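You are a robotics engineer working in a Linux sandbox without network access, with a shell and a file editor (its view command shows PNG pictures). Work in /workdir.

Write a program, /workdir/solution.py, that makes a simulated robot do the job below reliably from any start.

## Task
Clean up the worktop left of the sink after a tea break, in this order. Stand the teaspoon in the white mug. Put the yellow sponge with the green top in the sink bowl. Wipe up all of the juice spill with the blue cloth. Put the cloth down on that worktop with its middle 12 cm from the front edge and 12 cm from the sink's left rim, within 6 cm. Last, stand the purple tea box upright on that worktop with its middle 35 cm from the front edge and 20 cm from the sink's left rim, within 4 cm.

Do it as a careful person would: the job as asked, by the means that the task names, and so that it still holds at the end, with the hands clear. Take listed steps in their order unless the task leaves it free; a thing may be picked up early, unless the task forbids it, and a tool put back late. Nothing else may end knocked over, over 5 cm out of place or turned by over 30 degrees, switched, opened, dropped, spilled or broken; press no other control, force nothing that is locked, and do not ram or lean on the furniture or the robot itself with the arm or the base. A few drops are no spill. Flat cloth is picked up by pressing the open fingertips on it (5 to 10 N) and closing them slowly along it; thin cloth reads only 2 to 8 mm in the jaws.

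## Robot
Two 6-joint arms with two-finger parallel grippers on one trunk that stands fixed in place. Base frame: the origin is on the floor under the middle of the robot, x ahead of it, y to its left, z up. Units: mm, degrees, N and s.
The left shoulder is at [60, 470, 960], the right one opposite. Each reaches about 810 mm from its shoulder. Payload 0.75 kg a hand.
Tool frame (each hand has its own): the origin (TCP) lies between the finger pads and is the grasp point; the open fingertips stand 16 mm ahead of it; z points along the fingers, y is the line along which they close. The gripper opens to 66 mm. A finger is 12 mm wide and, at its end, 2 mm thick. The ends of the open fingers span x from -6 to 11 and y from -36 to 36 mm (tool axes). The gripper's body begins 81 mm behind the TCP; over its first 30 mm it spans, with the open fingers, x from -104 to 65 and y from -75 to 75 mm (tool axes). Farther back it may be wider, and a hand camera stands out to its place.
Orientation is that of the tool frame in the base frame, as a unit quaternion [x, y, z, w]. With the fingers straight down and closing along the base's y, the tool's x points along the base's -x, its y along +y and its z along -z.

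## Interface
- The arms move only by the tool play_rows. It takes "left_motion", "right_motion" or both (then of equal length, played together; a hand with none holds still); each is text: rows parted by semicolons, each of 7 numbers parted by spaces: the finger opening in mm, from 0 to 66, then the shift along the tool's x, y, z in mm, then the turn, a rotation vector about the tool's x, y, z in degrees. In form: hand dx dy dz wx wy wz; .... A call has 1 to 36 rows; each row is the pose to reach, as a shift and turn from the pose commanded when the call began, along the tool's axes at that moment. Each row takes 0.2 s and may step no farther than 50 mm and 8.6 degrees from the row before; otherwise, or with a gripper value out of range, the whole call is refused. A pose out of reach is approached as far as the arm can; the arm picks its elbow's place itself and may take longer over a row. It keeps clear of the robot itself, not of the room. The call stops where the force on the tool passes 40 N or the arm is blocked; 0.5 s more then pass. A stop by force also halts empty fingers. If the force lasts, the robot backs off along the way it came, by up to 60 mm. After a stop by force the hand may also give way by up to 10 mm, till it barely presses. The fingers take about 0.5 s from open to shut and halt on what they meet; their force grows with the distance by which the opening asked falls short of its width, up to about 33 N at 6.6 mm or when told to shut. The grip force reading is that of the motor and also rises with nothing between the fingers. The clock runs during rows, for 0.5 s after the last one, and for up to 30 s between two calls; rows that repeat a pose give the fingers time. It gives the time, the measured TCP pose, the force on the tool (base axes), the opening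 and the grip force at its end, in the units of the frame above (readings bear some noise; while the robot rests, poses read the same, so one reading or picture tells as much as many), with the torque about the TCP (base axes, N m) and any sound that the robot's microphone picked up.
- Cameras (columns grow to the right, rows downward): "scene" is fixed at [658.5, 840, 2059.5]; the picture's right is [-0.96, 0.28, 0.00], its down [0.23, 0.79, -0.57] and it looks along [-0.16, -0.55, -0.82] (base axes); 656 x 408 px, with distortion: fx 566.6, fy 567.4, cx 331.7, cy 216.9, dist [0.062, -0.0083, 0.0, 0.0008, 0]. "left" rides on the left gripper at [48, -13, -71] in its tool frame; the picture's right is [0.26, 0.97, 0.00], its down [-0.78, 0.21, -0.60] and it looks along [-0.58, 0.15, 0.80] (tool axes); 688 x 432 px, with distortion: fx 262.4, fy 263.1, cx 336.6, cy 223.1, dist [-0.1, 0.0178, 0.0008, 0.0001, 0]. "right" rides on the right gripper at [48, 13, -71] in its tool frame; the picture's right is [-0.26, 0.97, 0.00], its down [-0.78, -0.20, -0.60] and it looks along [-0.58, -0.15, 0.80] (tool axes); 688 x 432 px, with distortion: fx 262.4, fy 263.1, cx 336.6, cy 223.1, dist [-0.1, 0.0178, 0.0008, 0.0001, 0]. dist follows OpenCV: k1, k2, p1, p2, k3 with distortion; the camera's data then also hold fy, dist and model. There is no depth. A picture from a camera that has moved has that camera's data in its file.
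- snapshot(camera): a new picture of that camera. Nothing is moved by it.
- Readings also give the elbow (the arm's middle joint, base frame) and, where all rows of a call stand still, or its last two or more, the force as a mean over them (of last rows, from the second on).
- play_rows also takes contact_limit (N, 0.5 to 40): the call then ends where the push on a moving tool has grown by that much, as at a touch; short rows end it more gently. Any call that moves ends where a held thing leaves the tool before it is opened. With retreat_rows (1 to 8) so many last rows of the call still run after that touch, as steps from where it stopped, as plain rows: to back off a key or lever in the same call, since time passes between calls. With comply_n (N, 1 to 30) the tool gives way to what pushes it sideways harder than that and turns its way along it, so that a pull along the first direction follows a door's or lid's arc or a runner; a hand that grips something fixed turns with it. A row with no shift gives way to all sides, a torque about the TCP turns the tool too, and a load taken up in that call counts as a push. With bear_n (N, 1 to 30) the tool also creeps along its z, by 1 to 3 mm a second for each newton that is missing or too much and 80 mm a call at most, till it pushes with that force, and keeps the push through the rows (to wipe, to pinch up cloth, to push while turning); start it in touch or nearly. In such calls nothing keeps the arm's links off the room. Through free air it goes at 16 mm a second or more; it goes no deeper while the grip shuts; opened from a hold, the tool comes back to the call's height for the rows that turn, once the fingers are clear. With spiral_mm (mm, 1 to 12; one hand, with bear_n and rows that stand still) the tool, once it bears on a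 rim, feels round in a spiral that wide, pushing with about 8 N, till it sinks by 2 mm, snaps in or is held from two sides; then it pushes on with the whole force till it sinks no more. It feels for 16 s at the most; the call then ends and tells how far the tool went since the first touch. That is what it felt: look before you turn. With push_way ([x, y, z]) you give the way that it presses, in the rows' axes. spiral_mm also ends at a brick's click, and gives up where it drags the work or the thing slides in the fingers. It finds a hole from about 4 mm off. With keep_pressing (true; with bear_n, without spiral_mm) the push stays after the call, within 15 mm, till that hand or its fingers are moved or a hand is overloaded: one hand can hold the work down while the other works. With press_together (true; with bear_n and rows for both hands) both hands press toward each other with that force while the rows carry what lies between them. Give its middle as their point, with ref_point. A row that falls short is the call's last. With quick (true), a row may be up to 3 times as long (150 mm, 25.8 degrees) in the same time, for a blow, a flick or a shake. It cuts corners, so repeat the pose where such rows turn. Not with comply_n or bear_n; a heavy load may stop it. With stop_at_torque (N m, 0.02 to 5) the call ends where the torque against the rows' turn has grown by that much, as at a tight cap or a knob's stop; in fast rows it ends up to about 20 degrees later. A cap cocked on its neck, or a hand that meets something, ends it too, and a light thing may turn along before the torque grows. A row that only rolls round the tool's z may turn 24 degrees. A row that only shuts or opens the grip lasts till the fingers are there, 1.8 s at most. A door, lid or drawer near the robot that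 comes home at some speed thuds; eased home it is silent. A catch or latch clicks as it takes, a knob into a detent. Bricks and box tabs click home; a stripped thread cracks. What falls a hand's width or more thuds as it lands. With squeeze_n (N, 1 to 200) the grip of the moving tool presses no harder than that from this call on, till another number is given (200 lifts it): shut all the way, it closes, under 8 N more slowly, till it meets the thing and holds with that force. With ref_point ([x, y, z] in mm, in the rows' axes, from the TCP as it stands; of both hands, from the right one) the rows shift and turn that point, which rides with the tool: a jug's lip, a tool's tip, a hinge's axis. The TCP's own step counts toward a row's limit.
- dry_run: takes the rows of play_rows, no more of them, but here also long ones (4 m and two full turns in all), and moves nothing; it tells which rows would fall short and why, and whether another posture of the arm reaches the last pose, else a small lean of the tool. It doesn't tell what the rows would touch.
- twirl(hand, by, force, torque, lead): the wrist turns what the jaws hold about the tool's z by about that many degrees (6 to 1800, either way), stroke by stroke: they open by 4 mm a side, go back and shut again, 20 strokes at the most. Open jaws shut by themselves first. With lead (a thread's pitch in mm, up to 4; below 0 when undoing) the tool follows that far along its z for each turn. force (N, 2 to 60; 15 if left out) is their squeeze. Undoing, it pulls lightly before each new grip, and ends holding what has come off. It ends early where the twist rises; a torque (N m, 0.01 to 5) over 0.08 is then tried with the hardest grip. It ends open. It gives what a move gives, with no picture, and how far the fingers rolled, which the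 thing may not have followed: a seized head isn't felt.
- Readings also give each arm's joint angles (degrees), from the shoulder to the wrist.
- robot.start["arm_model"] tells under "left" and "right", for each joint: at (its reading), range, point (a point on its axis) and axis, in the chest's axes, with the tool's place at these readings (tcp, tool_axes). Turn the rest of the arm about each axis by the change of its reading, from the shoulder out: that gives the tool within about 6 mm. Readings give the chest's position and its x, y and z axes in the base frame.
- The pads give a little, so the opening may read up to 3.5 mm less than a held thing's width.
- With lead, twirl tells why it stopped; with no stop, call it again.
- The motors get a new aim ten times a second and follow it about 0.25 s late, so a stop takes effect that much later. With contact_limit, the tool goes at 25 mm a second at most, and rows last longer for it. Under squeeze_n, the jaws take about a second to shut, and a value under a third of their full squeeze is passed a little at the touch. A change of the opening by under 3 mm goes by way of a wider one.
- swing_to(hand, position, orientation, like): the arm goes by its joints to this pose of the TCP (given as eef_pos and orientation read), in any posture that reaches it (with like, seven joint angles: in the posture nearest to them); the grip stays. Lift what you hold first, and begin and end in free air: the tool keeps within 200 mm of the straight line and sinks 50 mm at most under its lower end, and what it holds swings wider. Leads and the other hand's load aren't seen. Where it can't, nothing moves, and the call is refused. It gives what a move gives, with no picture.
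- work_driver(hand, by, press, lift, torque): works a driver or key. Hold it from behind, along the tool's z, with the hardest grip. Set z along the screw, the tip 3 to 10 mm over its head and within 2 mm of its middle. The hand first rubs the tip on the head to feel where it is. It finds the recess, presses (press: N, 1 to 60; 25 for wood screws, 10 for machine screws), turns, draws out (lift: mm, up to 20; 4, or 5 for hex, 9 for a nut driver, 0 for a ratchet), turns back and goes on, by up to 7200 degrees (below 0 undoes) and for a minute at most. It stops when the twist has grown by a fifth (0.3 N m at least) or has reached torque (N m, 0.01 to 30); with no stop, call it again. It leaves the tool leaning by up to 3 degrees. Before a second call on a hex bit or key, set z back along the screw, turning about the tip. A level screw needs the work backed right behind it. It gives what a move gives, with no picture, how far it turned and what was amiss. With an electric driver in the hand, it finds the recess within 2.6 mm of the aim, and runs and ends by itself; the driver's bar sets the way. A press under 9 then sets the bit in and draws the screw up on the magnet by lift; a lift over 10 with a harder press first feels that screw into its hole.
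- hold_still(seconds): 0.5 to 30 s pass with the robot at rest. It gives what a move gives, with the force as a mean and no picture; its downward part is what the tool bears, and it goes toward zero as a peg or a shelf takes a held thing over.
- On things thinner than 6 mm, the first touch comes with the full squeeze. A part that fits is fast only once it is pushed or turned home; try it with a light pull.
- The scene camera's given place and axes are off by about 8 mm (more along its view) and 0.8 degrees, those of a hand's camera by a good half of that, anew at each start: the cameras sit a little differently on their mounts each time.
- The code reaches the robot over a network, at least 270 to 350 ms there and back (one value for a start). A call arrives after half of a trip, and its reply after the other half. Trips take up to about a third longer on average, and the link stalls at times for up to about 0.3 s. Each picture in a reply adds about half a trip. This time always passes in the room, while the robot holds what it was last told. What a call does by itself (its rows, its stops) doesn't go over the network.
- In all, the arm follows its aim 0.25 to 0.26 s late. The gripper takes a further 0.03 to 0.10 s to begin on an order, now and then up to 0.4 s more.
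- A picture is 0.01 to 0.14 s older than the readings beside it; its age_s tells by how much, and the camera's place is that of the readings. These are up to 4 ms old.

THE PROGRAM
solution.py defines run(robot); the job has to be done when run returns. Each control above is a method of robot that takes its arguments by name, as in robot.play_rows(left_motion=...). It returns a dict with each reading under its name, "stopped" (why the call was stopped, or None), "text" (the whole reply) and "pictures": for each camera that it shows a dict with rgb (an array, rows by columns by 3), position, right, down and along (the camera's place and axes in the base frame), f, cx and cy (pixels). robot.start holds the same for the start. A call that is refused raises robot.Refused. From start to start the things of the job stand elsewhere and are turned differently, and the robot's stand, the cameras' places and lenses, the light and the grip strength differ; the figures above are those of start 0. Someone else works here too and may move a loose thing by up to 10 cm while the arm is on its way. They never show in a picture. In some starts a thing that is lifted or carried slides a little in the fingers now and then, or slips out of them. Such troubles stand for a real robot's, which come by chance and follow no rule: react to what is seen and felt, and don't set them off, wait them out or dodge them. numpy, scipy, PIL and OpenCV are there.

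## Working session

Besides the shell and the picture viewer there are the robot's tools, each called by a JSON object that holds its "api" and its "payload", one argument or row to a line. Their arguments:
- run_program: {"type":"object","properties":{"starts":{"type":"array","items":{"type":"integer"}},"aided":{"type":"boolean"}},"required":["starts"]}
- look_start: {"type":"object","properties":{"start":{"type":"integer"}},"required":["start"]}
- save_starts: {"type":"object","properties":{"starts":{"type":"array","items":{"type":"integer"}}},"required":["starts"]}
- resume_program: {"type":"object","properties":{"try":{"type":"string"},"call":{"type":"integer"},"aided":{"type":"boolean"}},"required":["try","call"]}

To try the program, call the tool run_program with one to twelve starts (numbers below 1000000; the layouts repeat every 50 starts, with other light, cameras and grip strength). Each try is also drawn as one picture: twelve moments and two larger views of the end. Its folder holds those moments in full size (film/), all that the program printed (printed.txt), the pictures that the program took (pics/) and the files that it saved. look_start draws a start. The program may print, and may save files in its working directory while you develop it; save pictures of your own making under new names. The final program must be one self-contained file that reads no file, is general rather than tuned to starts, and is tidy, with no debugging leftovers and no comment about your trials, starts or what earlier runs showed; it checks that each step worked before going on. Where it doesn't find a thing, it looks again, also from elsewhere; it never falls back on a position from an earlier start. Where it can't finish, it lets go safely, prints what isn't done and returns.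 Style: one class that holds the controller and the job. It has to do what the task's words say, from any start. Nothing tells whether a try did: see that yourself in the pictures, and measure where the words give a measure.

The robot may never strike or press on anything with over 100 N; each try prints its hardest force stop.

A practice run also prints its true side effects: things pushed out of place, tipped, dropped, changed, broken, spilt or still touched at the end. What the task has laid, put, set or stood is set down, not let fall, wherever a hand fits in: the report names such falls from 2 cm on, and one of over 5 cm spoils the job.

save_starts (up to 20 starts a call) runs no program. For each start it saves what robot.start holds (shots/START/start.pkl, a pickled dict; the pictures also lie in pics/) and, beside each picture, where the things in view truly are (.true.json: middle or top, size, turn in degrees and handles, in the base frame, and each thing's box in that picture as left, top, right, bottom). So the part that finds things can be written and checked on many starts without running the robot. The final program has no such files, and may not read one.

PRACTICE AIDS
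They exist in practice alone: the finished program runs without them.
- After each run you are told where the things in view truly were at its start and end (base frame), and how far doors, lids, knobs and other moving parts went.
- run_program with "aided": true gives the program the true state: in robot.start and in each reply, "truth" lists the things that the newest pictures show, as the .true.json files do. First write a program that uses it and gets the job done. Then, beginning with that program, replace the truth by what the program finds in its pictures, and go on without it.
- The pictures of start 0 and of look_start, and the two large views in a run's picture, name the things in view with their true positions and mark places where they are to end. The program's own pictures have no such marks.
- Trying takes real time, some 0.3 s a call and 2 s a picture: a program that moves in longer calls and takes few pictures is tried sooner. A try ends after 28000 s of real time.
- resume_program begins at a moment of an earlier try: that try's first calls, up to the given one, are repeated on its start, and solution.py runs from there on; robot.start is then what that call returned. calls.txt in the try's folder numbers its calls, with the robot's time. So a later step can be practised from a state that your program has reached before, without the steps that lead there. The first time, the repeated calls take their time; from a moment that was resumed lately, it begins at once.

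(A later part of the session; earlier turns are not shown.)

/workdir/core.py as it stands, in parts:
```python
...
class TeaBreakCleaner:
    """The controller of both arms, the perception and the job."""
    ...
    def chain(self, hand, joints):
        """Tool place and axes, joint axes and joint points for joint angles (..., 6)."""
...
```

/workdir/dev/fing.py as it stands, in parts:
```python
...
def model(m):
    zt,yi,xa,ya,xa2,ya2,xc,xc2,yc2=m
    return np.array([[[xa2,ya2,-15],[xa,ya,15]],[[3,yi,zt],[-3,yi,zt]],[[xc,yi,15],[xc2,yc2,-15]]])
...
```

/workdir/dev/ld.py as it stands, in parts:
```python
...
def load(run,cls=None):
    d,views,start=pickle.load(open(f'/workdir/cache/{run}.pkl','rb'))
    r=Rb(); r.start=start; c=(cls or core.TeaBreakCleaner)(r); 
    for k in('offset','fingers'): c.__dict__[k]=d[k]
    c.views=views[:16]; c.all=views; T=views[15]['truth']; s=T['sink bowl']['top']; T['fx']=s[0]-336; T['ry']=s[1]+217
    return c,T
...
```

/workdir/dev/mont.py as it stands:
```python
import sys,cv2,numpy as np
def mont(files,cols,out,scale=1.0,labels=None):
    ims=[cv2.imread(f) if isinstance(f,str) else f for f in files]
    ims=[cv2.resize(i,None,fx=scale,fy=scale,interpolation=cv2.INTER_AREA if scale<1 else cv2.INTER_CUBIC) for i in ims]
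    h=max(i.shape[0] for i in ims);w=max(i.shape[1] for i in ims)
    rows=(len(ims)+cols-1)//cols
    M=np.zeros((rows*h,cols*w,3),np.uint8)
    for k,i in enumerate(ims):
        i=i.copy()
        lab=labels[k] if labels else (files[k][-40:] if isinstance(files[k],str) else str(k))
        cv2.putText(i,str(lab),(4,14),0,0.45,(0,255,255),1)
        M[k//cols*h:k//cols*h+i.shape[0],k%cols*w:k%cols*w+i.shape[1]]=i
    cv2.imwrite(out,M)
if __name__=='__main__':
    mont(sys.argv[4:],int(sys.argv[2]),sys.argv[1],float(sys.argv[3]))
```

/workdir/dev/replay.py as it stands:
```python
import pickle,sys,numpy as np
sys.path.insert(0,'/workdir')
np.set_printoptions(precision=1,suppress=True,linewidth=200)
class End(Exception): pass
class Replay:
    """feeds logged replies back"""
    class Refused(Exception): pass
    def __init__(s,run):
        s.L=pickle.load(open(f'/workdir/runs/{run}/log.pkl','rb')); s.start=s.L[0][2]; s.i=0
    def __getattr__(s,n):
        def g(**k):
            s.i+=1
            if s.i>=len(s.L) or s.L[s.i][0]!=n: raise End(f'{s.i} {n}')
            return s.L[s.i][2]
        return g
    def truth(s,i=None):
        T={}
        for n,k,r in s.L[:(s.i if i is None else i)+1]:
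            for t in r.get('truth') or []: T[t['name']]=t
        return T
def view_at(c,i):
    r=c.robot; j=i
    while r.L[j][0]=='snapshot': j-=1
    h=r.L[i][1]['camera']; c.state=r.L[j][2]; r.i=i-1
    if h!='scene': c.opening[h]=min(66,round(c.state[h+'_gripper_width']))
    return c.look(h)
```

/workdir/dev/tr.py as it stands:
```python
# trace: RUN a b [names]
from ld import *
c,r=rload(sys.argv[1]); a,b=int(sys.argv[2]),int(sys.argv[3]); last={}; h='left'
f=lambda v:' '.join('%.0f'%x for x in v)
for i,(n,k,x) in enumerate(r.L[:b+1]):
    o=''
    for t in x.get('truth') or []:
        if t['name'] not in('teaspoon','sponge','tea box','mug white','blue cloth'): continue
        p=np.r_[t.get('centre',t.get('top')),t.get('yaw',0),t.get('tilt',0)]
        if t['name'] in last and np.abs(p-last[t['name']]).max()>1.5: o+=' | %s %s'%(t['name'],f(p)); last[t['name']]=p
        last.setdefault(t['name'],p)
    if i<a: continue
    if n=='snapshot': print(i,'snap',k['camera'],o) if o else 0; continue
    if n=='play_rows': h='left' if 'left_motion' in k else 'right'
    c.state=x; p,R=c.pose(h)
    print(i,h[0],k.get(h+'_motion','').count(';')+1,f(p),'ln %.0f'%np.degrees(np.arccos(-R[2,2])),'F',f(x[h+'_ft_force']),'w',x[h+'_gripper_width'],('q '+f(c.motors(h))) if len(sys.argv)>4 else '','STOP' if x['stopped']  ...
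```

```bash
cd /workdir && for i in 1 2 3 4 5 6; do echo == $i; cut -c1-220 runs/014_start$i/notes.txt | head -50; done
```

```text
== 1
40 spoon found [538.6 172.7 850.  353.5] closer [-0.1 -1.   0.  -0.5] 0.62 0.99 shift [-0.  -0.2  0. ]
42 spoon gripped [-0.5 -1.   3.3] 7.40
69 sponge found [389.7  39.5 850.  133.5] closer [-0.7  1.4  0.  -1. ] 1.00 0.99 shift [-0.7  1.4  0. ]
73 sponge gripped [-1.   0.9  3.6] 27.30
82 set down sponge 0.00 [ 556.7 -212.2  741.2] [ 556.7 -212.2  728.6] [ 558.  -212.1  731.2] 26.10
93 cloth [ 343.5 -149.4  850. ] [ 341.6 -144.1  875. ] [ 341.6 -144.1  860.8] [ 344.8 -147.4  876.4]
99 cloth width 9.50
102 wipe 0.00 [ 0.  0. -5.]
113 juice left 0 seen 1.00
118 set down cloth 1.50 [401.3  71.6 876.2] [401.3  71.6 876.2] [403.6  70.5 881.9] 9.10
127 cloth at [ 5.  -5.5  0. ]
132 tea box found [322.  221.5 850.   89. ] closer [0.1 4.5 0.  0. ] 0.71 0.99 shift [0.1 4.5 0. ]
135 tea box gripped [0.3 1.  1.1] 60.20
141 set down tea box 0.00 [634.9 146.4 923.1] [634.9 146.4 919.4] [638.2 146.1 924. ] 60.20
145 box at [633.  150.9 850.  151.5] [634.2 147.2 850. ]
== 2
39 spoon found [561.  265.7 850.   61. ] closer [-1.  -1.7  0.   0. ] 0.69 0.99 shift [-1.  -1.7  0. ]
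43 spoon gripped [ 1.1 -1.6  2.5] 0.00
86 spoon found [559.8 266.4 850.   58. ] closer [0.8 1.3 0.  0. ] 0.54 0.99 shift [0.8 1.3 0. ]
90 spoon gripped [1.7 0.1 1.9] 7.30
114 sponge found [413.7  59.  850.   59. ] closer [-0.4  0.3  0.   0. ] 1.00 0.99 shift [-0.4  0.3  0. ]
116 sponge gripped [0.4 1.3 2. ] 49.30
125 set down sponge 0.90 [ 596.7 -212.3  740.1] [ 596.7 -212.3  728. ] [ 598.3 -210.9  733.2] 48.20
136 cloth [ 386.8 -152.8  850. ] [ 384.6 -147.6  875. ] [ 384.6 -147.6  857.9] [ 386.6 -152.9  872. ]
142 cloth width 10.10
145 wipe 0.00 [ 0.  0. -5.]
156 juice left 15 seen 1.00
159 wipe 1.80 [ 0.  0. -5.]
170 juice left 0 seen 1.00
175 set down cloth 1.20 [448.6  69.1 872. ] [448.6  69.1 872. ] [449.7  66.5 876.9] 9.70
184 cloth at [15.  -5.9  0. ]
189 tea box found [418.4 221.2 850.   95. ] closer [ 0.4  2.   0.  -2. ] 0.52 0.99 shift [0.4 2.  0. ]
192 tea box gripped [ 0.4 -0.3  1.6] 60.20
196 t 397.10 ['stops so far: 1, the hardest at 40 N', 'stopped in row 4 (left hand): the force on the tool passed its limit at 40 N (the readings are from after the stop); the commanded pose is now the measured one']
197 t 398.80 ['stops so far: 1, the hardest at 40 N']
198 t 402.70 ['stops so far: 1, the hardest at 40 N']
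200 t 404.50 ['stops so far: 1, the hardest at 40 N']
201 t 406.10 ['stops so far: 1, the hardest at 40 N']
202 t 407.30 ['stops so far: 1, the hardest at 40 N']
203 t 408.50 ['stops so far: 1, the hardest at 40 N']
203 set down tea box 0.00 [419.2 223.3 923.6] [419.2 223.3 918.6] [420.2 222.7 923.5] 60.20
204 t 409.70 ['stops so far: 1, the hardest at 40 N']
205 t 411.50 ['stops so far: 1, the hardest at 40 N']
206 t 412.70 ['stops so far: 1, the hardest at 40 N']
207 t 414.10 ['stops so far: 1, the hardest at 40 N']
208 t 415.30 ['stops so far: 1, the hardest at 40 N']
209 t 416.40 ['stops so far: 1, the hardest at 40 N']
210 t 419.90 ['stops so far: 1, the hardest at 40 N']
211 t 421.70 ['stops so far: 1, the hardest at 40 N']
213 t 425.60 ['stops so far: 1, the hardest at 40 N']
215 t 429.40 ['stops so far: 1, the hardest at 40 N']
217 t 432.50 ['stops so far: 1, the hardest at 40 N']
219 t 436.80 ['stops so far: 1, the hardest at 40 N']
221 t 440.00 ['stops so far: 1, the hardest at 40 N']
223 t 444.20 ['stops so far: 1, the hardest at 40 N']
225 t 447.70 ['stops so far: 1, the hardest at 40 N']
226 t 450.10 ['stops so far: 1, the hardest at 40 N']
228 t 452.70 ['stops so far: 1, the hardest at 40 N']
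230 t 456.20 ['stops so far: 1, the hardest at 40 N']
232 t 459.40 ['stops so far: 1, the hardest at 40 N']
234 t 462.90 ['stops so far: 1, the hardest at 40 N']
236 t 466.10 ['stops so far: 1, the hardest at 40 N']
238 t 469.80 ['stops so far: 1, the hardest at 40 N']
240 t 473.30 ['stops so far: 1, the hardest at 40 N']
242 t 477.50 ['stops so far: 1, the hardest at 40 N']
244 t 483.70 ['stops so far: 1, the hardest at 40 N']
== 3
1 t 3.10 ['head pan, tilt: [-3.1, 45.4]']
2 t 5.90 ['head pan, tilt: [-3.1, 45.4]']
4 t 10.00 ['head pan, tilt: [-3.1, 45.4]']
6 t 13.80 ['head pan, tilt: [-3.1, 45.4]']
8 t 16.90 ['head pan, tilt: [-3.1, 45.4]']
10 t 21.20 ['head pan, tilt: [-3.1, 45.4]']
12 t 24.40 ['head pan, tilt: [-3.1, 45.4]']
14 t 28.70 ['head pan, tilt: [-3.1, 45.4]']
16 t 32.10 ['head pan, tilt: [-3.1, 45.4]']
17 t 34.50 ['head pan, tilt: [-3.1, 45.4]']
19 t 37.20 ['head pan, tilt: [-3.1, 45.4]']
21 t 40.70 ['head pan, tilt: [-3.1, 45.4]']
23 t 44.00 ['head pan, tilt: [-3.1, 45.4]']
25 t 47.40 ['head pan, tilt: [-3.1, 45.4]']
27 t 50.60 ['head pan, tilt: [-3.1, 45.4]']
29 t 54.30 ['head pan, tilt: [-3.1, 45.4]']
31 t 57.80 ['head pan, tilt: [-3.1, 45.4]']
33 t 62.00 ['head pan, tilt: [-3.1, 45.4]']
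35 t 73.00 ['head pan, tilt: [-3.1, 45.4]']
37 t 75.80 ['head pan, tilt: [-3.1, 45.4]']
38 t 77.20 ['head pan, tilt: [-3.1, 45.4]']
39 t 78.60 ['head pan, tilt: [-3.1, 45.4]']
40 t 80.00 ['head pan, tilt: [-3.1, 45.4]']
41 t 81.40 ['head pan, tilt: [-3.1, 45.4]']
42 spoon found [488.2 230.4 850.   80. ] closer [ 0.2 -1.6  0.  -0.5] 0.69 0.97 shift [-0.6 -1.4  0. ]
43 t 83.30 ['head pan, tilt: [-3.1, 45.4]']
44 t 85.50 ['head pan, tilt: [-3.1, 45.4]']
45 t 86.90 ['head pan, tilt: [-3.1, 45.4]']
45 spoon gripped [-0.3 -1.   3.2] 7.30
46 t 88.90 ['head pan, tilt: [-3.1, 45.4]']
48 t 91.50 ['head pan, tilt: [-3.1, 45.4]', 'stopped in row 7 (left hand): the held thing left the tool; the commanded pose is now the measured one']
49 t 93.10 ['head pan, tilt: [-3.1, 45.4]']
50 t 94.90 ['head pan, tilt: [-3.1, 45.4]']
51 t 96.10 ['head pan, tilt: [-3.1, 45.4]']
52 t 97.30 ['head pan, tilt: [-3.1, 45.4]']
53 t 101.60 ['head pan, tilt: [-3.1, 45.4]']
54 t 103.40 ['head pan, tilt: [-3.1, 45.4]']
56 t 107.20 ['head pan, tilt: [-3.1, 45.4]']
58 t 111.10 ['head pan, tilt: [-3.1, 45.4]']
60 t 114.20 ['head pan, tilt: [-3.1, 45.4]']
62 t 118.50 ['head pan, tilt: [-3.1, 45.4]']
64 t 121.70 ['head pan, tilt: [-3.1, 45.4]']
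66 t 126.00 ['head pan, tilt: [-3.1, 45.4]']
68 t 129.30 ['head pan, tilt: [-3.1, 45.4]']
69 t 131.70 ['head pan, tilt: [-3.1, 45.4]']
71 t 134.40 ['head pan, tilt: [-3.1, 45.4]']
73 t 137.80 ['head pan, tilt: [-3.1, 45.4]']
75 t 141.10 ['head pan, tilt: [-3.1, 45.4]']
77 t 144.50 ['head pan, tilt: [-3.1, 45.4]']
79 t 147.80 ['head pan, tilt: [-3.1, 45.4]']
== 4
40 spoon found [533.8 194.2 850.    7. ] closer [ 0.6 -0.4  0.   0. ] 0.59 0.99 shift [ 0.6 -0.4  0. ]
44 spoon gripped [ 1.1  1.  -1.5] 7.20
47 t 97.10 ["left hand out of reach, approached as far as the arm can: row 26 (row 26: the arm can't take that pose from this posture; short by 10.0 mm and 7.0 degrees)"]
71 sponge found [379.5   5.  850.   56. ] closer [ 0.4 -0.3  0.  -0.5] 1.00 0.99 shift [ 0.4 -0.3  0. ]
73 sponge gripped [-1.7 -0.9 -1.5] 47.20
79 set down sponge 0.00 [ 553.6 -253.1  736.5] [ 553.6 -253.1  736.5] [ 554.5 -250.9  740.5] 39.90
84 t 167.30 ['heard: thud']
85 t 173.00 ['heard: thud']
90 cloth [ 342.7 -198.3  850. ] [ 340.9 -192.9  875. ] [ 340.9 -192.9  858. ] [ 343.8 -193.   873.8]
96 cloth width 10.50
99 wipe 0.00 [ 0.  0. -5.]
110 juice left 0 seen 1.00
115 set down cloth 1.80 [394.9  25.2 873.4] [394.9  25.2 873.4] [398.   26.6 878.4] 9.70
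124 cloth at [ 4.3 -1.   0. ]
129 tea box found [325.8 173.  850.  113.5] closer [-1.7  2.6  0.  -2. ] 0.66 0.99 shift [-1.7  2.6  0. ]
132 tea box gripped [-0.3  1.5 -1.9] 60.20
140 set down tea box 0.00 [628.9 106.1 920.1] [628.9 106.1 913.1] [630.8 106.9 918.5] 60.20
144 box at [635.5 105.4 850.  147.5] [630. 105. 850.]
== 5
39 spoon found [458.3 236.2 850.  158. ] closer [ 2.5 -0.5  0.   0. ] 0.61 0.86 shift [ 2.5 -0.5  0. ]
43 spoon gripped [ 0.5 -2.9  1.7] 7.60
66 sponge found [352.4 -35.6 850.    8.5] closer [-1.1  0.8  0.   0. ] 1.00 0.99 shift [-1.1  0.8  0. ]
68 sponge gripped [0.4 1.7 2.4] 51.50
77 set down sponge 0.00 [ 557.8 -264.   740.4] [ 557.8 -264.   729.9] [ 560.2 -263.1  734.9] 48.70
82 t 160.10 ['heard: thud']
88 cloth [ 343.2 -205.8  850. ] [ 341.5 -200.4  875. ] [ 341.5 -200.4  859.5] [ 343.4 -205.2  875.8]
94 cloth width 10.00
97 wipe 0.00 [ 0.  0. -5.]
108 juice left 0 seen 1.00
113 set down cloth 1.80 [404.3  16.9 875.3] [404.3  16.9 875.3] [405.8  16.5 880.2] 9.40
122 cloth at [ 11.8 -10.3   0. ]
127 tea box found [339.2 143.3 850.  111.5] closer [ 0.2 -7.3  0.  -5. ] 0.49 0.99 shift [ 0.2 -7.3  0. ]
130 tea box gripped [ 0.3 -0.4  0.1] 60.30
136 set down tea box 0.00 [636.   92.2 922.1] [636.   92.2 922.1] [638.6  91.1 931.6] 60.10
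140 box at [632.9  96.6 850.  149. ] [635.5  92.4 850. ]
== 6
39 spoon found [508.1 132.5 850.  259. ] closer [-18.3 -94.2   0.    0. ] 0.00 0.00 shift [-18.3 -94.2   0. ]
55 spoon found [591.7 163.5 850.  262. ] closer [-4.1 -3.9  0.  -2. ] 0.69 0.99 shift [-0.8 -4.5  0. ]
58 spoon gripped [ 2.1  0.5 11.2] 2.20
59 t 111.00 ['stopped in row 4 (left hand): the held thing left the tool; the commanded pose is now the measured one']
102 spoon found [593.8 161.8 850.  264. ] closer [-4.6 -1.   0.  -2.5] 0.69 0.99 shift [-0.5 -1.5  0. ]
105 spoon gripped [ 1.  -1.2  5. ] 7.10
127 sponge found [329.5  84.  850.   -0.5] closer [-0.5  0.   0.  -0.5] 1.00 0.99 shift [-0.5  0.   0. ]
129 sponge gripped [-0.3 -0.4 -4.2] 50.30
137 set down sponge 0.30 [ 553.8 -220.3  733.9] [ 553.8 -220.3  728.3] [ 554.9 -219.1  733.6] 48.90
140 t 264.70 ['heard: thud']
188 cloth [ 343.9 -154.3  850. ] [ 342. -149.  875.] [ 342.  -149.   860.1] [ 345.4 -154.2  875.6]
194 cloth width 9.60
197 wipe 0.00 [ 0.  0. -5.]
208 juice left 9 seen 1.00
211 wipe 12.00 [ 0.  0. -5.]
222 juice left 0 seen 1.00
228 set down cloth 1.80 [405.2  61.9 875.4] [405.2  61.9 875.4] [405.1  59.9 881.3] 9.30
237 cloth at [  4.5 -14.1   0. ]
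242 tea box found [327.7 206.7 850.  104. ] closer [ 0.4 -2.5  0.  -4. ] 0.85 0.93 shift [ 0.4 -2.5  0. ]
244 t 479.80 ['stops so far: 1, the hardest at 40 N', 'stopped in row 7 (left hand): the force on the tool passed its limit at 40 N (the readings are from after the stop); the commanded pose is now the measured one']
245 t 481.00 ['stops so far: 1, the hardest at 40 N']
246 t 483.00 ['stops so far: 1, the hardest at 40 N']
247 t 484.20 ['stops so far: 1, the hardest at 40 N']
248 t 485.40 ['stops so far: 1, the hardest at 40 N']
249 t 489.60 ['stops so far: 1, the hardest at 40 N']
250 t 491.40 ['stops so far: 1, the hardest at 40 N']
252 t 495.30 ['stops so far: 1, the hardest at 40 N']
254 t 499.20 ['stops so far: 1, the hardest at 40 N']
256 t 502.30 ['stops so far: 1, the hardest at 40 N']
258 t 506.60 ['stops so far: 1, the hardest at 40 N']
260 t 509.90 ['stops so far: 1, the hardest at 40 N']
262 t 514.10 ['stops so far: 1, the hardest at 40 N']
264 t 517.60 ['stops so far: 1, the hardest at 40 N']
265 t 519.90 ['stops so far: 1, the hardest at 40 N']
267 t 522.50 ['stops so far: 1, the hardest at 40 N']
269 t 526.00 ['stops so far: 1, the hardest at 40 N']
271 t 529.30 ['stops so far: 1, the hardest at 40 N']
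273 t 532.80 ['stops so far: 1, the hardest at 40 N']
275 t 536.00 ['stops so far: 1, the hardest at 40 N']
277 t 539.70 ['stops so far: 1, the hardest at 40 N']
279 t 543.10 ['stops so far: 1, the hardest at 40 N']
281 t 547.40 ['stops so far: 1, the hardest at 40 N']
283 t 554.60 ['stops so far: 1, the hardest at 40 N']
285 t 557.90 ['stops so far: 1, the hardest at 40 N']
286 t 559.30 ['stops so far: 1, the hardest at 40 N']
287 tea box found [330.1 199.5 850.  103. ] closer [ 0.1 -1.   0.  -3. ] 0.78 0.99 shift [ 0.1 -1.   0. ]
288 t 562.10 ['stops so far: 1, the hardest at 40 N']
289 t 564.30 ['stops so far: 1, the hardest at 40 N']
289 tea box gripped [-0.6 -1.7  2.5] 60.10
290 t 566.10 ['stops so far: 1, the hardest at 40 N']
```

```bash
cd /workdir/dev && python3 tr.py 014_start4 68 86 q; python3 tr.py 014_start5 64 83 q; python3 tr.py 014_start6 125 141 q; python3 tr.py 014_start2 112 130 q; python3 tr.py 014_start1 67 88 q
```

```text
68 r 3 382 9 913 ln 0 F -17 -28 -6 w 66.0 q 57 55 29 -3 96 -2  
69 r 3 381 7 907 ln 0 F 20 31 2 w 66.0 q 56 54 33 -3 94 -2  
70 r 3 382 8 916 ln 0 F 20 31 3 w 66.0 q 56 54 32 -3 95 -2  
72 r 8 380 6 877 ln 0 F 1 1 5 w 66.0 q 57 53 41 -3 87 -2  
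73 r 5 379 7 874 ln 0 F 8 12 7 w 47.2 q 57 53 41 -3 87 -2  
74 r 6 379 8 911 ln 0 F -13 -20 -3 w 42.1 q 57 54 32 -3 95 -2   | sponge 380 4 899 0 0
75 r 4 372 -3 937 ln 1 F 2 3 -6 w 41.1 q 57 49 36 -3 96 -2   | sponge 374 -7 925 0 0
76 r 22 558 -250 774 ln 1 F 5 2 4 w 39.9 q 24 51 64 -2 64 -2   | sponge 558 -254 761 0 0
78 r 4 553 -253 754 ln 0 F 2 0 5 w 40.1 q 24 53 65 -3 63 -2   | sponge 553 -257 741 0 0
79 r 5 554 -251 741 ln 1 F -3 -2 5 w 39.9 q 25 54 65 -3 61 -2   | sponge 554 -254 727 0 0
80 r 2 554 -251 740 ln 1 F -6 -3 5 w 65.7 q 25 54 65 -3 61 -2  
81 r 15 552 -251 921 ln 1 F 1 0 -8 w 65.7 q 25 42 53 -3 87 -2   | sponge 556 -262 880 0 0
82 r 7 469 -294 930 ln 20 F 15 9 -1 w 65.7 q 24 9 106 -3 45 -2   | sponge 481 -299 891 0 0
84 r 11 271 -421 1130 ln 1 F 2 1 -8 w 65.7 q 13 -26 102 -2 104 11   | sponge 239 -519 167 0 0
85 l 24 306 -117 966 ln 39 F -7 21 -2 w 65.7 q 68 34 67 -2 38 -2   | sponge 209 -553 19 0 0
64 r 3 355 -36 908 ln 0 F 12 21 0 w 65.8 q 56 38 64 1 78 48  
65 r 3 356 -35 912 ln 0 F -0 -0 -7 w 65.8 q 56 38 63 1 78 48  
67 r 7 356 -33 880 ln 1 F 1 3 6 w 65.8 q 56 39 66 1 73 48  
68 r 5 356 -33 878 ln 1 F 5 5 8 w 51.5 q 56 39 67 1 72 48  
69 r 5 356 -34 912 ln 0 F 4 5 -7 w 50.0 q 56 38 62 1 79 48   | sponge 352 -31 898 0 0
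70 r 3 355 -34 940 ln 0 F 1 2 -8 w 48.5 q 56 37 59 1 84 48   | sponge 351 -31 925 0 0
71 r 23 559 -263 779 ln 1 F 3 2 5 w 48.5 q 22 50 66 2 62 -0   | sponge 557 -259 766 0 0
73 r 5 558 -264 755 ln 1 F -16 -8 5 w 48.5 q 23 53 66 2 60 0   | sponge 557 -260 742 0 0
74 r 4 558 -264 740 ln 1 F -16 -7 6 w 48.5 q 22 55 65 2 59 0   | sponge 557 -260 727 0 0
75 r 2 559 -264 737 ln 1 F -17 -8 9 w 48.5 q 23 55 66 2 58 0   | sponge 558 -260 725 0 0
76 r 2 560 -263 736 ln 1 F -14 -6 10 w 48.5 q 22 55 65 2 58 0  
77 r 2 560 -263 735 ln 1 F -16 -7 11 w 48.7 q 23 55 65 2 58 0  
78 r 2 560 -263 735 ln 1 F -2 0 0 w 65.8 q 23 55 65 2 58 0  
79 r 15 559 -264 920 ln 1 F 1 0 -8 w 65.8 q 22 42 54 2 84 1   | sponge 562 -263 875 0 0
80 r 6 468 -303 926 ln 20 F 14 5 -1 w 65.8 q 23 9 109 1 41 1   | sponge 481 -301 879 0 0
82 r 11 271 -420 1131 ln 1 F 2 2 -8 w 65.8 q 14 -26 103 1 101 14   | sponge 499 -374 727 0 0
83 l 24 305 -121 972 ln 40 F -8 21 -2 w 65.7 q 67 34 67 -1 42 0  
125 r 6 329 84 914 ln 16 F -10 -27 -3 w 65.8 q 70 57 27 -16 84 69  
126 r 3 329 83 910 ln 16 F 13 38 2 w 65.8 q 70 57 29 -16 83 70  
128 r 6 328 83 875 ln 16 F 8 22 4 w 65.8 q 70 56 37 -16 76 71  
129 r 5 328 82 872 ln 16 F 11 31 3 w 50.3 q 70 56 38 -16 75 72  
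130 r 6 327 82 899 ln 15 F -13 -34 -4 w 48.9 q 70 56 32 -16 81 70   | sponge 325 85 892 0 0
131 r 4 328 81 928 ln 16 F -10 -31 -5 w 48.9 q 70 57 25 -16 87 69   | sponge 326 85 921 0 0
132 r 27 555 -220 771 ln 16 F 5 2 5 w 48.9 q 26 46 77 9 43 -25   | sponge 555 -211 760 0 0
134 r 5 554 -219 749 ln 16 F -10 -4 5 w 48.9 q 26 49 77 10 41 -27   | sponge 554 -210 738 0 0
135 r 4 553 -220 735 ln 16 F -16 -7 8 w 48.9 q 26 50 77 10 39 -27   | sponge 553 -210 726 0 0
136 r 2 554 -220 734 ln 16 F -15 -7 11 w 49.0 q 26 51 77 10 39 -27  
137 r 2 555 -219 734 ln 16 F -12 -7 11 w 48.9 q 26 51 77 10 39 -27  
138 r 2 552 -215 734 ln 16 F -21 -7 14 w 64.6 q 26 51 77 11 39 -26   | sponge 551 -205 726 0 0
139 r 16 551 -218 921 ln 15 F -3 -2 -9 w 65.6 q 26 35 68 6 65 -20   | sponge 546 -202 875 0 0
140 r 6 474 -263 927 ln 20 F 16 8 -1 w 65.6 q 29 13 103 -3 43 -0   | sponge 546 -194 726 0 0
112 r 3 412 55 907 ln 19 F -3 -4 -8 w 65.8 q 56 50 41 1 67 -2  
113 r 2 413 57 914 ln 20 F 3 6 -6 w 65.8 q 56 50 41 0 67 -1  
115 r 7 413 58 881 ln 20 F 3 7 6 w 65.8 q 56 51 46 1 61 -2  
116 r 5 413 58 878 ln 20 F 8 10 6 w 49.3 q 56 51 46 2 61 -2  
117 r 5 411 57 909 ln 20 F -2 -5 -9 w 47.9 q 56 51 41 1 67 -2   | sponge 420 61 894 0 0
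118 r 3 411 57 944 ln 20 F 5 6 -4 w 47.9 q 56 50 35 1 73 -1   | sponge 419 61 930 0 0
119 r 25 598 -210 776 ln 21 F 7 2 4 w 47.9 q 21 54 60 20 51 -59   | sponge 607 -206 763 0 0
121 r 5 596 -212 754 ln 20 F -19 -7 6 w 47.9 q 21 57 60 20 50 -59   | sponge 604 -208 741 0 0
122 r 4 596 -212 738 ln 20 F -21 -8 7 w 48.0 q 21 59 60 20 49 -60   | sponge 604 -208 726 0 0
123 r 3 597 -212 735 ln 20 F -21 -8 9 w 48.0 q 21 59 59 20 48 -60  
124 r 2 598 -211 734 ln 21 F -22 -8 11 w 48.1 q 21 59 59 21 48 -60   | sponge 606 -208 725 0 0
125 r 2 598 -211 733 ln 21 F -22 -8 12 w 48.2 q 21 59 59 21 48 -60  
126 r 2 598 -211 729 ln 21 F -18 -6 8 w 66.3 q 21 60 59 21 48 -60  
127 r 16 597 -212 923 ln 20 F -4 -1 -9 w 66.3 q 21 45 49 16 72 -51  
128 r 10 515 -250 927 ln 20 F 18 8 -0 w 66.3 q 26 20 91 0 46 1  
130 r 13 269 -420 1131 ln 0 F 1 2 -10 w 66.3 q 14 -25 101 -0 102 16  
67 r 3 392 36 917 ln 7 F -17 -25 -4 w 66.1 q 57 58 23 0 91 105  
68 r 3 392 35 907 ln 7 F 20 32 2 w 66.1 q 57 57 27 0 89 105  
70 r 3 392 36 916 ln 7 F -16 -27 -4 w 66.1 q 57 58 24 0 91 105  
71 r 2 391 37 912 ln 7 F -15 -23 -3 w 66.1 q 57 59 23 0 91 105  
72 r 7 391 38 878 ln 7 F 16 23 2 w 66.1 q 57 57 33 0 83 104   | sponge 386 38 882 0 0
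73 r 5 390 38 879 ln 7 F -6 -10 -1 w 27.3 q 57 57 34 0 83 104   | sponge 386 38 885 0 0
74 r 5 391 37 909 ln 7 F 6 8 4 w 26.1 q 57 59 24 -0 91 105   | sponge 388 37 915 0 0
75 r 4 384 26 935 ln 7 F 2 5 -6 w 26.1 q 57 53 29 0 91 105   | sponge 381 26 941 0 0
76 r 22 560 -209 781 ln 7 F 5 3 5 w 26.1 q 27 60 46 2 78 -1   | sponge 557 -212 785 0 0
78 r 4 557 -213 756 ln 7 F 6 4 4 w 26.1 q 27 62 48 2 75 -1   | sponge 554 -215 761 0 0
79 r 5 556 -214 740 ln 7 F -24 -13 6 w 26.1 q 27 64 47 1 74 -1   | sponge 553 -216 745 0 0
80 r 2 557 -213 736 ln 7 F -25 -12 8 w 26.1 q 27 64 46 1 74 -1   | sponge 554 -215 742 0 0
81 r 2 559 -212 734 ln 7 F -11 -5 8 w 26.1 q 27 65 46 1 73 -1   | sponge 556 -215 741 0 0
82 r 2 558 -212 731 ln 7 F -21 -11 9 w 26.1 q 27 65 46 1 73 -1   | sponge 555 -215 739 0 0
83 r 2 559 -212 730 ln 7 F 1 -0 6 w 66.1 q 27 65 46 1 73 -1   | sponge 547 -204 742 0 0
84 r 17 558 -213 928 ln 8 F -27 -13 -5 w 66.1 q 27 57 24 2 104 2  
85 r 7 472 -255 923 ln 20 F 16 9 -1 w 66.1 q 29 13 103 -4 43 3  
87 r 12 269 -420 1129 ln 0 F 1 2 -10 w 66.1 q 15 -26 103 -3 102 16  
88 l 22 307 -67 970 ln 40 F -7 14 -0 w 65.8 q 65 24 82 2 35 -1  
```

```bash
cd /workdir && cat > dev/sn2.py <<'E'
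# RUN:i RUN:j ... cols
import pickle,sys,numpy as np; sys.path.insert(0,'/workdir/dev')
from mont import mont
cols=int(sys.argv[1]); S=[];N=[]
for a in sys.argv[2:]:
    run,rng=a.split(':'); L=pickle.load(open(f'/workdir/runs/{run}/log.pkl','rb'))
    for part in rng.split(','):
        lo,hi=(map(int,part.split('-')) if '-' in part else (int(part),)*2)
        for i in range(lo,min(hi+1,len(L))):
            n,k,r=L[i]
            if n=='snapshot': S.append(list(r['pictures'].values())[0]['rgb'][...,::-1]); N.append(run.split('start')[1]+':'+str(i))
mont([(255*(s/255.)**.7).astype(np.uint8) for s in S],cols,'/workdir/v/a.jpg',min(1,1700/cols/688),N)
E
python3 dev/sn2.py 3 014_start4:71-83 014_start5:66-81 014_start6:127-141 014_start2:114-129 014_start1:69-86
```

```text
(no output)
```

View /workdir/v/a.jpg

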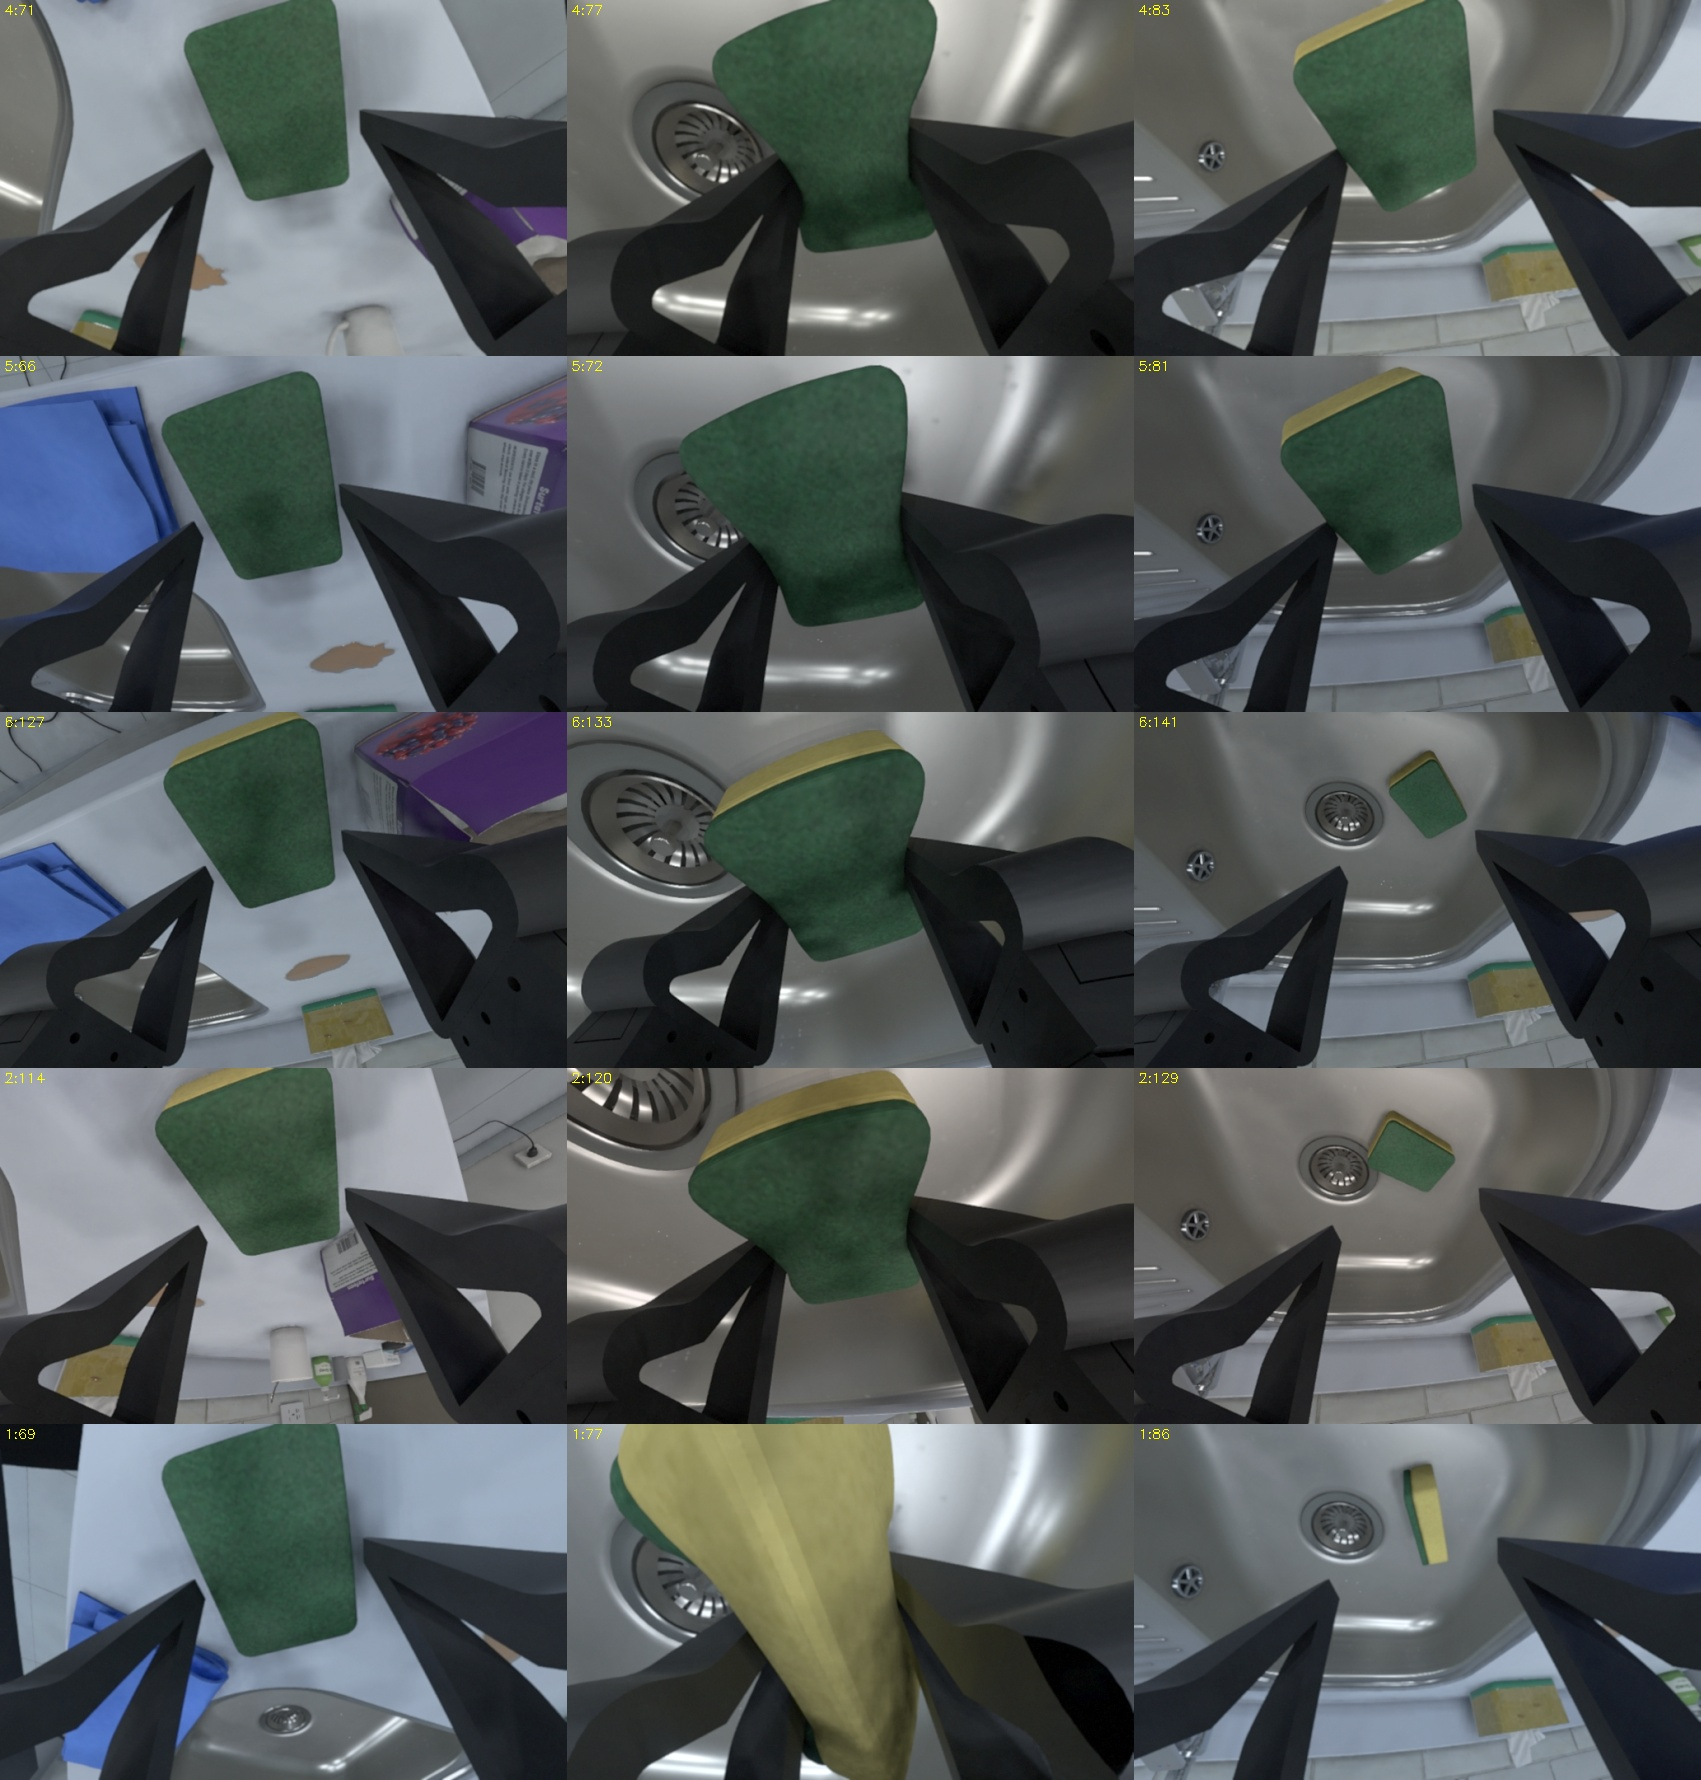

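```bash
cd /workdir && ls runs/014_start3 runs/014_start3/film | head -40; python3 - <<'E'
import pickle,numpy as np,json,glob
np.set_printoptions(precision=2,suppress=True,linewidth=200)
import core
class R: pass
r=R(); r.start=pickle.load(open('shots/0/start.pkl','rb'))
c=core.TeaBreakCleaner(r)
for h in core.HANDS:
    m=c.model[h]; print(h,m['range'].T,m['at'])
    p,t,a,pts=c.chain(h,np.zeros(6)); print(p,t,a,pts,sep='\n')
print(glob.glob('shots/0/pics/*'))
for s in range(20):
    T={}
    for f in glob.glob(f'shots/{s}/pics/*.true.json'):
        d=json.load(open(f)); d=d if isinstance(d,list) else d.get('things',d)
        for t in d: T[t['name']]=t
    r.start=pickle.load(open(f'shots/{s}/start.pkl','rb'))
    sk=T['sink bowl']['top']; fx,ry=sk[0]-336,sk[1]+217
    print(s,'%.0f %.0f'%(fx,ry),'chest',r.start['chest position'],' | '.join('%s %.0f %.0f %.0f'%(n[:5],T[n]['centre'][0]-fx,T[n]['centre'][1]-ry,T[n].get('yaw',0)) for n in ('teaspoon','mug white','sponge','tea box') if n in T))
E
```

```text
runs/014_start3:
calls.txt
ctl.pkl
film
film.png
log.pkl
notes.txt
pics
printed.txt
solution.py

runs/014_start3/film:
00_0s.png
01_29s.png
02_54s.png
03_92s.png
04_118s.png
05_155s.png
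06_196s.png
07_247s.png
08_306s.png
09_404s.png
10_505s.png
11_595s.png
left [[-175. -104.    2. -175. -105. -175.]
 [ 175.   70.  178.  175.  126.  175.]] [49.6   3.31 80.2   0.1  97.23 49.48]
[ 119.4   470.05 1759.66]
[[ 1.  0. -0.]
 [-0.  1. -0.]
 [ 0.  0.  1.]]
[[ 0.  0. -1.]
 [ 0.  1.  0.]
 [ 0.  1.  0.]
 [-0.  0. -1.]
 [ 0.  1.  0.]
 [ 0.  0. -1.]]
[[  60.    470.    911.9 ]
 [  60.    470.    959.9 ]
 [ 119.54  469.93 1259.94]
 [ 119.54  469.97 1459.92]
 [ 119.55  469.96 1559.95]
 [ 119.53  469.97 1664.75]]
right [[-175. -104.    2. -175. -105. -175.]
 [ 175.   70.  178.  175.  126.  175.]] [53.77 26.47 55.9   0.01 98.31 53.72]
[ 119.48 -470.04 1759.54]
[[ 1. -0. -0.]
 [ 0.  1. -0.]
 [ 0.  0.  1.]]
[[ 0.  0.  1.]
 [-0.  1.  0.]
 [-0.  1.  0.]
 [-0. -0.  1.]
 [-0.  1.  0.]
 [ 0. -0.  1.]]
[[  60.   -470.    911.8 ]
 [  60.   -470.    959.9 ]
 [ 119.56 -469.96 1259.9 ]
 [ 119.52 -470.   1459.92]
 [ 119.58 -469.97 1559.83]
 [ 119.56 -470.03 1664.53]]
['shots/0/pics/000_scene.png', 'shots/0/pics/000_left.json', 'shots/0/pics/000_left.png', 'shots/0/pics/000_scene.json', 'shots/0/pics/000_scene.true.json', 'shots/0/pics/000_right.true.json', 'shots/0/pics/000_right.png', 'shots/0/pics/000_left.true.json', 'shots/0/pics/000_right.json']Traceback (most recent call last):
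  File "<stdin>", line 18, in <module>
  File "<stdin>", line 18, in <genexpr>
KeyError: 'centre'
```

```bash
cd /workdir && cat > dev/lay.py <<'E'
import pickle,numpy as np,json,glob
def layout(s):
    T={}
    for f in glob.glob(f'/workdir/shots/{s}/pics/*.true.json'):
        d=json.load(open(f)); d=d if isinstance(d,list) else d.get('things',d)
        for t in d: T[t['name']]=t
    sk=T['sink bowl']['top']; fx,ry=sk[0]-336,sk[1]+217
    P={k:np.r_[T[n].get('centre',T[n].get('top'))[:2],850,T[n].get('yaw',0)] for k,n in (('spoon','teaspoon'),('mug','mug white'),('sponge','sponge'),('tea box','tea box')) if n in T}
    return fx,ry,P,T
if __name__=='__main__':
  for s in range(20):
    fx,ry,P,T=layout(s)
    print(s,'%.0f %.0f'%(fx,ry),' | '.join('%s %.0f %.0f %.0f'%(n[:5],p[0]-fx,p[1]-ry,p[3]) for n,p in P.items()))
  print({k:v for k,v in T['sponge'].items()}); print([(n,np.round(np.array(t.get('centre',t.get('top')))-[fx,ry,850]).tolist(),t.get('size')) for n,t in T.items()])
E
python3 dev/lay.py; cat dev/t10.py; cat dev/res.py
```

```text
0 340 -50 spoon 170 343 -106 | mug 192 474 177 | spong 27 77 0 | tea b 46 277 94
1 290 -50 spoon 201 229 -6 | mug 298 466 -108 | spong 99 88 0 | tea b 31 266 89
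2 339 -50 spoon 205 275 60 | mug 346 411 76 | spong 82 112 0 | tea b 84 278 95
3 339 -50 spoon 148 228 80 | mug 255 353 13 | spong 52 130 0 | tea b 32 279 -93
4 290 -100 spoon 200 287 6 | mug 244 418 -65 | spong 92 102 0 | tea b 37 275 -68
5 289 -100 spoon 209 324 158 | spong 63 68 0 | tea b 43 253 111
6 290 -50 spoon 224 235 -101 | mug 193 470 169 | spong 36 137 0 | tea b 29 266 -78
7 339 -50 spoon 138 133 -113 | mug 326 427 76 | spong 40 149 0 | tea b 107 251 0
8 340 -50 spoon 184 236 88 | mug 281 371 108 | spong 59 146 0 | tea b 73 281 170
9 290 -100 spoon 194 205 -174 | mug 211 391 -20 | spong 133 105 0 | tea b 50 270 -90
10 289 -50 spoon 250 307 -17 | spong 49 84 0 | tea b 48 270 -90
11 289 -100 spoon 146 203 -130 | mug 252 400 -4 | spong 134 61 0 | tea b 36 270 -90
12 289 -100 spoon 225 114 -90 | mug 313 370 -61 | spong 99 164 0 | tea b 94 276 174
13 289 -100 spoon 183 271 -111 | mug 238 466 -66 | spong 131 80 0 | tea b 47 281 -106
14 290 -50 spoon 190 326 -147 | spong 94 79 0 | tea b 53 283 108
15 290 -100 spoon 121 275 97 | mug 275 440 21 | spong 60 122 0 | tea b 37 270 -90
16 290 -100 spoon 211 320 -73 | spong 100 111 0 | tea b 51 273 -147
17 290 -100 spoon 178 204 -173 | spong 99 90 0 | tea b 39 247 -109
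18 289 -100 spoon 285 257 -139 | spong 62 120 0 | tea b 68 280 -67
19 289 -100 spoon 189 205 -106 | mug 93 404 21 | spong 158 79 0 | tea b 61 207 -127
{'name': 'sponge', 'centre': [447.0, -21.0, 866.0], 'corners': [[495.0, 4.0, 853.0], [405.0, 13.0, 853.0], [399.0, -46.0, 853.0], [488.0, -56.0, 867.0]], 'top_z': 882.0, 'box': [113, 142, 195, 186]}
[('teaspoon', [189.0, 205.0, 7.0], [140.0, 29.0, 14.0]), ('mug white', [93.0, 404.0, 7.0], [51.0, 51.0]), ('sponge', [158.0, 79.0, 16.0], None), ('sink bowl', [336.0, -217.0, -138.0], [270.0, 320.0]), ('blue cloth', [55.0, -103.0, 6.0], None), ('left worktop', [349.0, 630.0, 0.0], [1220.0, 690.0]), ('tea box', [61.0, 207.0, 39.0], [140.0, 66.0, 78.0]), ('mug', [110.0, 410.0, 47.0], [116.0, 78.0, 95.0])]
from ld import *
NM={'tea box':'tea box','mug':'mug white','sponge':'sponge','spoon':'teaspoon'}
def tp(c,T,n):
    t=T[NM[n]]; p=t.get('centre',t.get('top'))
    if 'corners' in t: C=np.array(t['corners']); yaw=c.angle(max([C[1]-C[0],C[2]-C[1]],key=lambda v:np.linalg.norm(v[:2])))
    else: yaw=t['yaw']
    return np.array([p[0],p[1],850,yaw])
def df(a,b,n):
    if a is None or b is None: return '        None'
    d=(a-b)[[0,1,3]]; m=180 if n in('tea box','sponge') else 360; d[2]=(d[2]+m/2)%m-m/2; return '%4.0f%4.0f%4.0f'%tuple(d)
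if __name__=='__main__':
  for run in RUNS:
    c,T=load(run); t=time.time(); c.learn_casts(); c.find_worktop(); o='%2s'%run[9:]+' %3.0f%3.0f %4.0f'%(*(c.corner[:2]-[T['fx'],T['ry']]),c.sink)
    for n in NM:
        c.places[n]=c.locate(n,c.views); o+=' |'+df(c.places[n],tp(c,T,n),n)+' %.2f %.2f'%c.quality
    k=c.find_cloth(c.views); j=c.find_juice(c.views)[0]; o+=' %s %s %s'%((k.mean(0)-T['blue cloth']['centre'])[:2].round(),(j.mean(0)-c.corner)[:2].round(),np.ptp(j,axis=0)[:2])
    print(o,'%.1fs'%(time.time()-t))
    if 0:
        o=' '*14
        for n,k in(('tea box',17),('mug',18),('sponge',3),('spoon',16)): o+=' |'+df(c.locate(n,[c.all[k]]),c.places[n],n)+' %.2f %.2f'%c.quality
        print(o)
# prints a stub that rebuilds the controller for resume_program
import sys,base64; sys.path.insert(0,'dev')
from replay import *; import core
r=Replay(sys.argv[1]); c=core.TeaBreakCleaner(r); so=sys.stdout; sys.stdout=sys.stderr; c.survey(); c.calibrate(); sys.stdout=so
d={k:v for k,v in c.__dict__.items() if k not in('robot','views','state')}
import zlib
print("import base64,zlib\nSAVED=%r"%base64.b64encode(zlib.compress(pickle.dumps(d))))
print('''def run(robot):
    r=Logged(robot); c=TeaBreakCleaner.__new__(TeaBreakCleaner); c.__dict__.update(pickle.loads(zlib.decompress(base64.b64decode(SAVED)))); c.robot=r; c.views=[]
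    c.state=r.hold_still(seconds=0.5)
    for h in HANDS: c.aim[h]=c.motors(h); c.way[h]=np.zeros(6); c.attitudes[h]=c.pose(h)[1]; c.opening[h]=66 if c.state[h+'_gripper_width']>62 else 0
    try: experiment(c,r)
    finally: pickle.dump(r.log,open('log.pkl','wb'))''')
```

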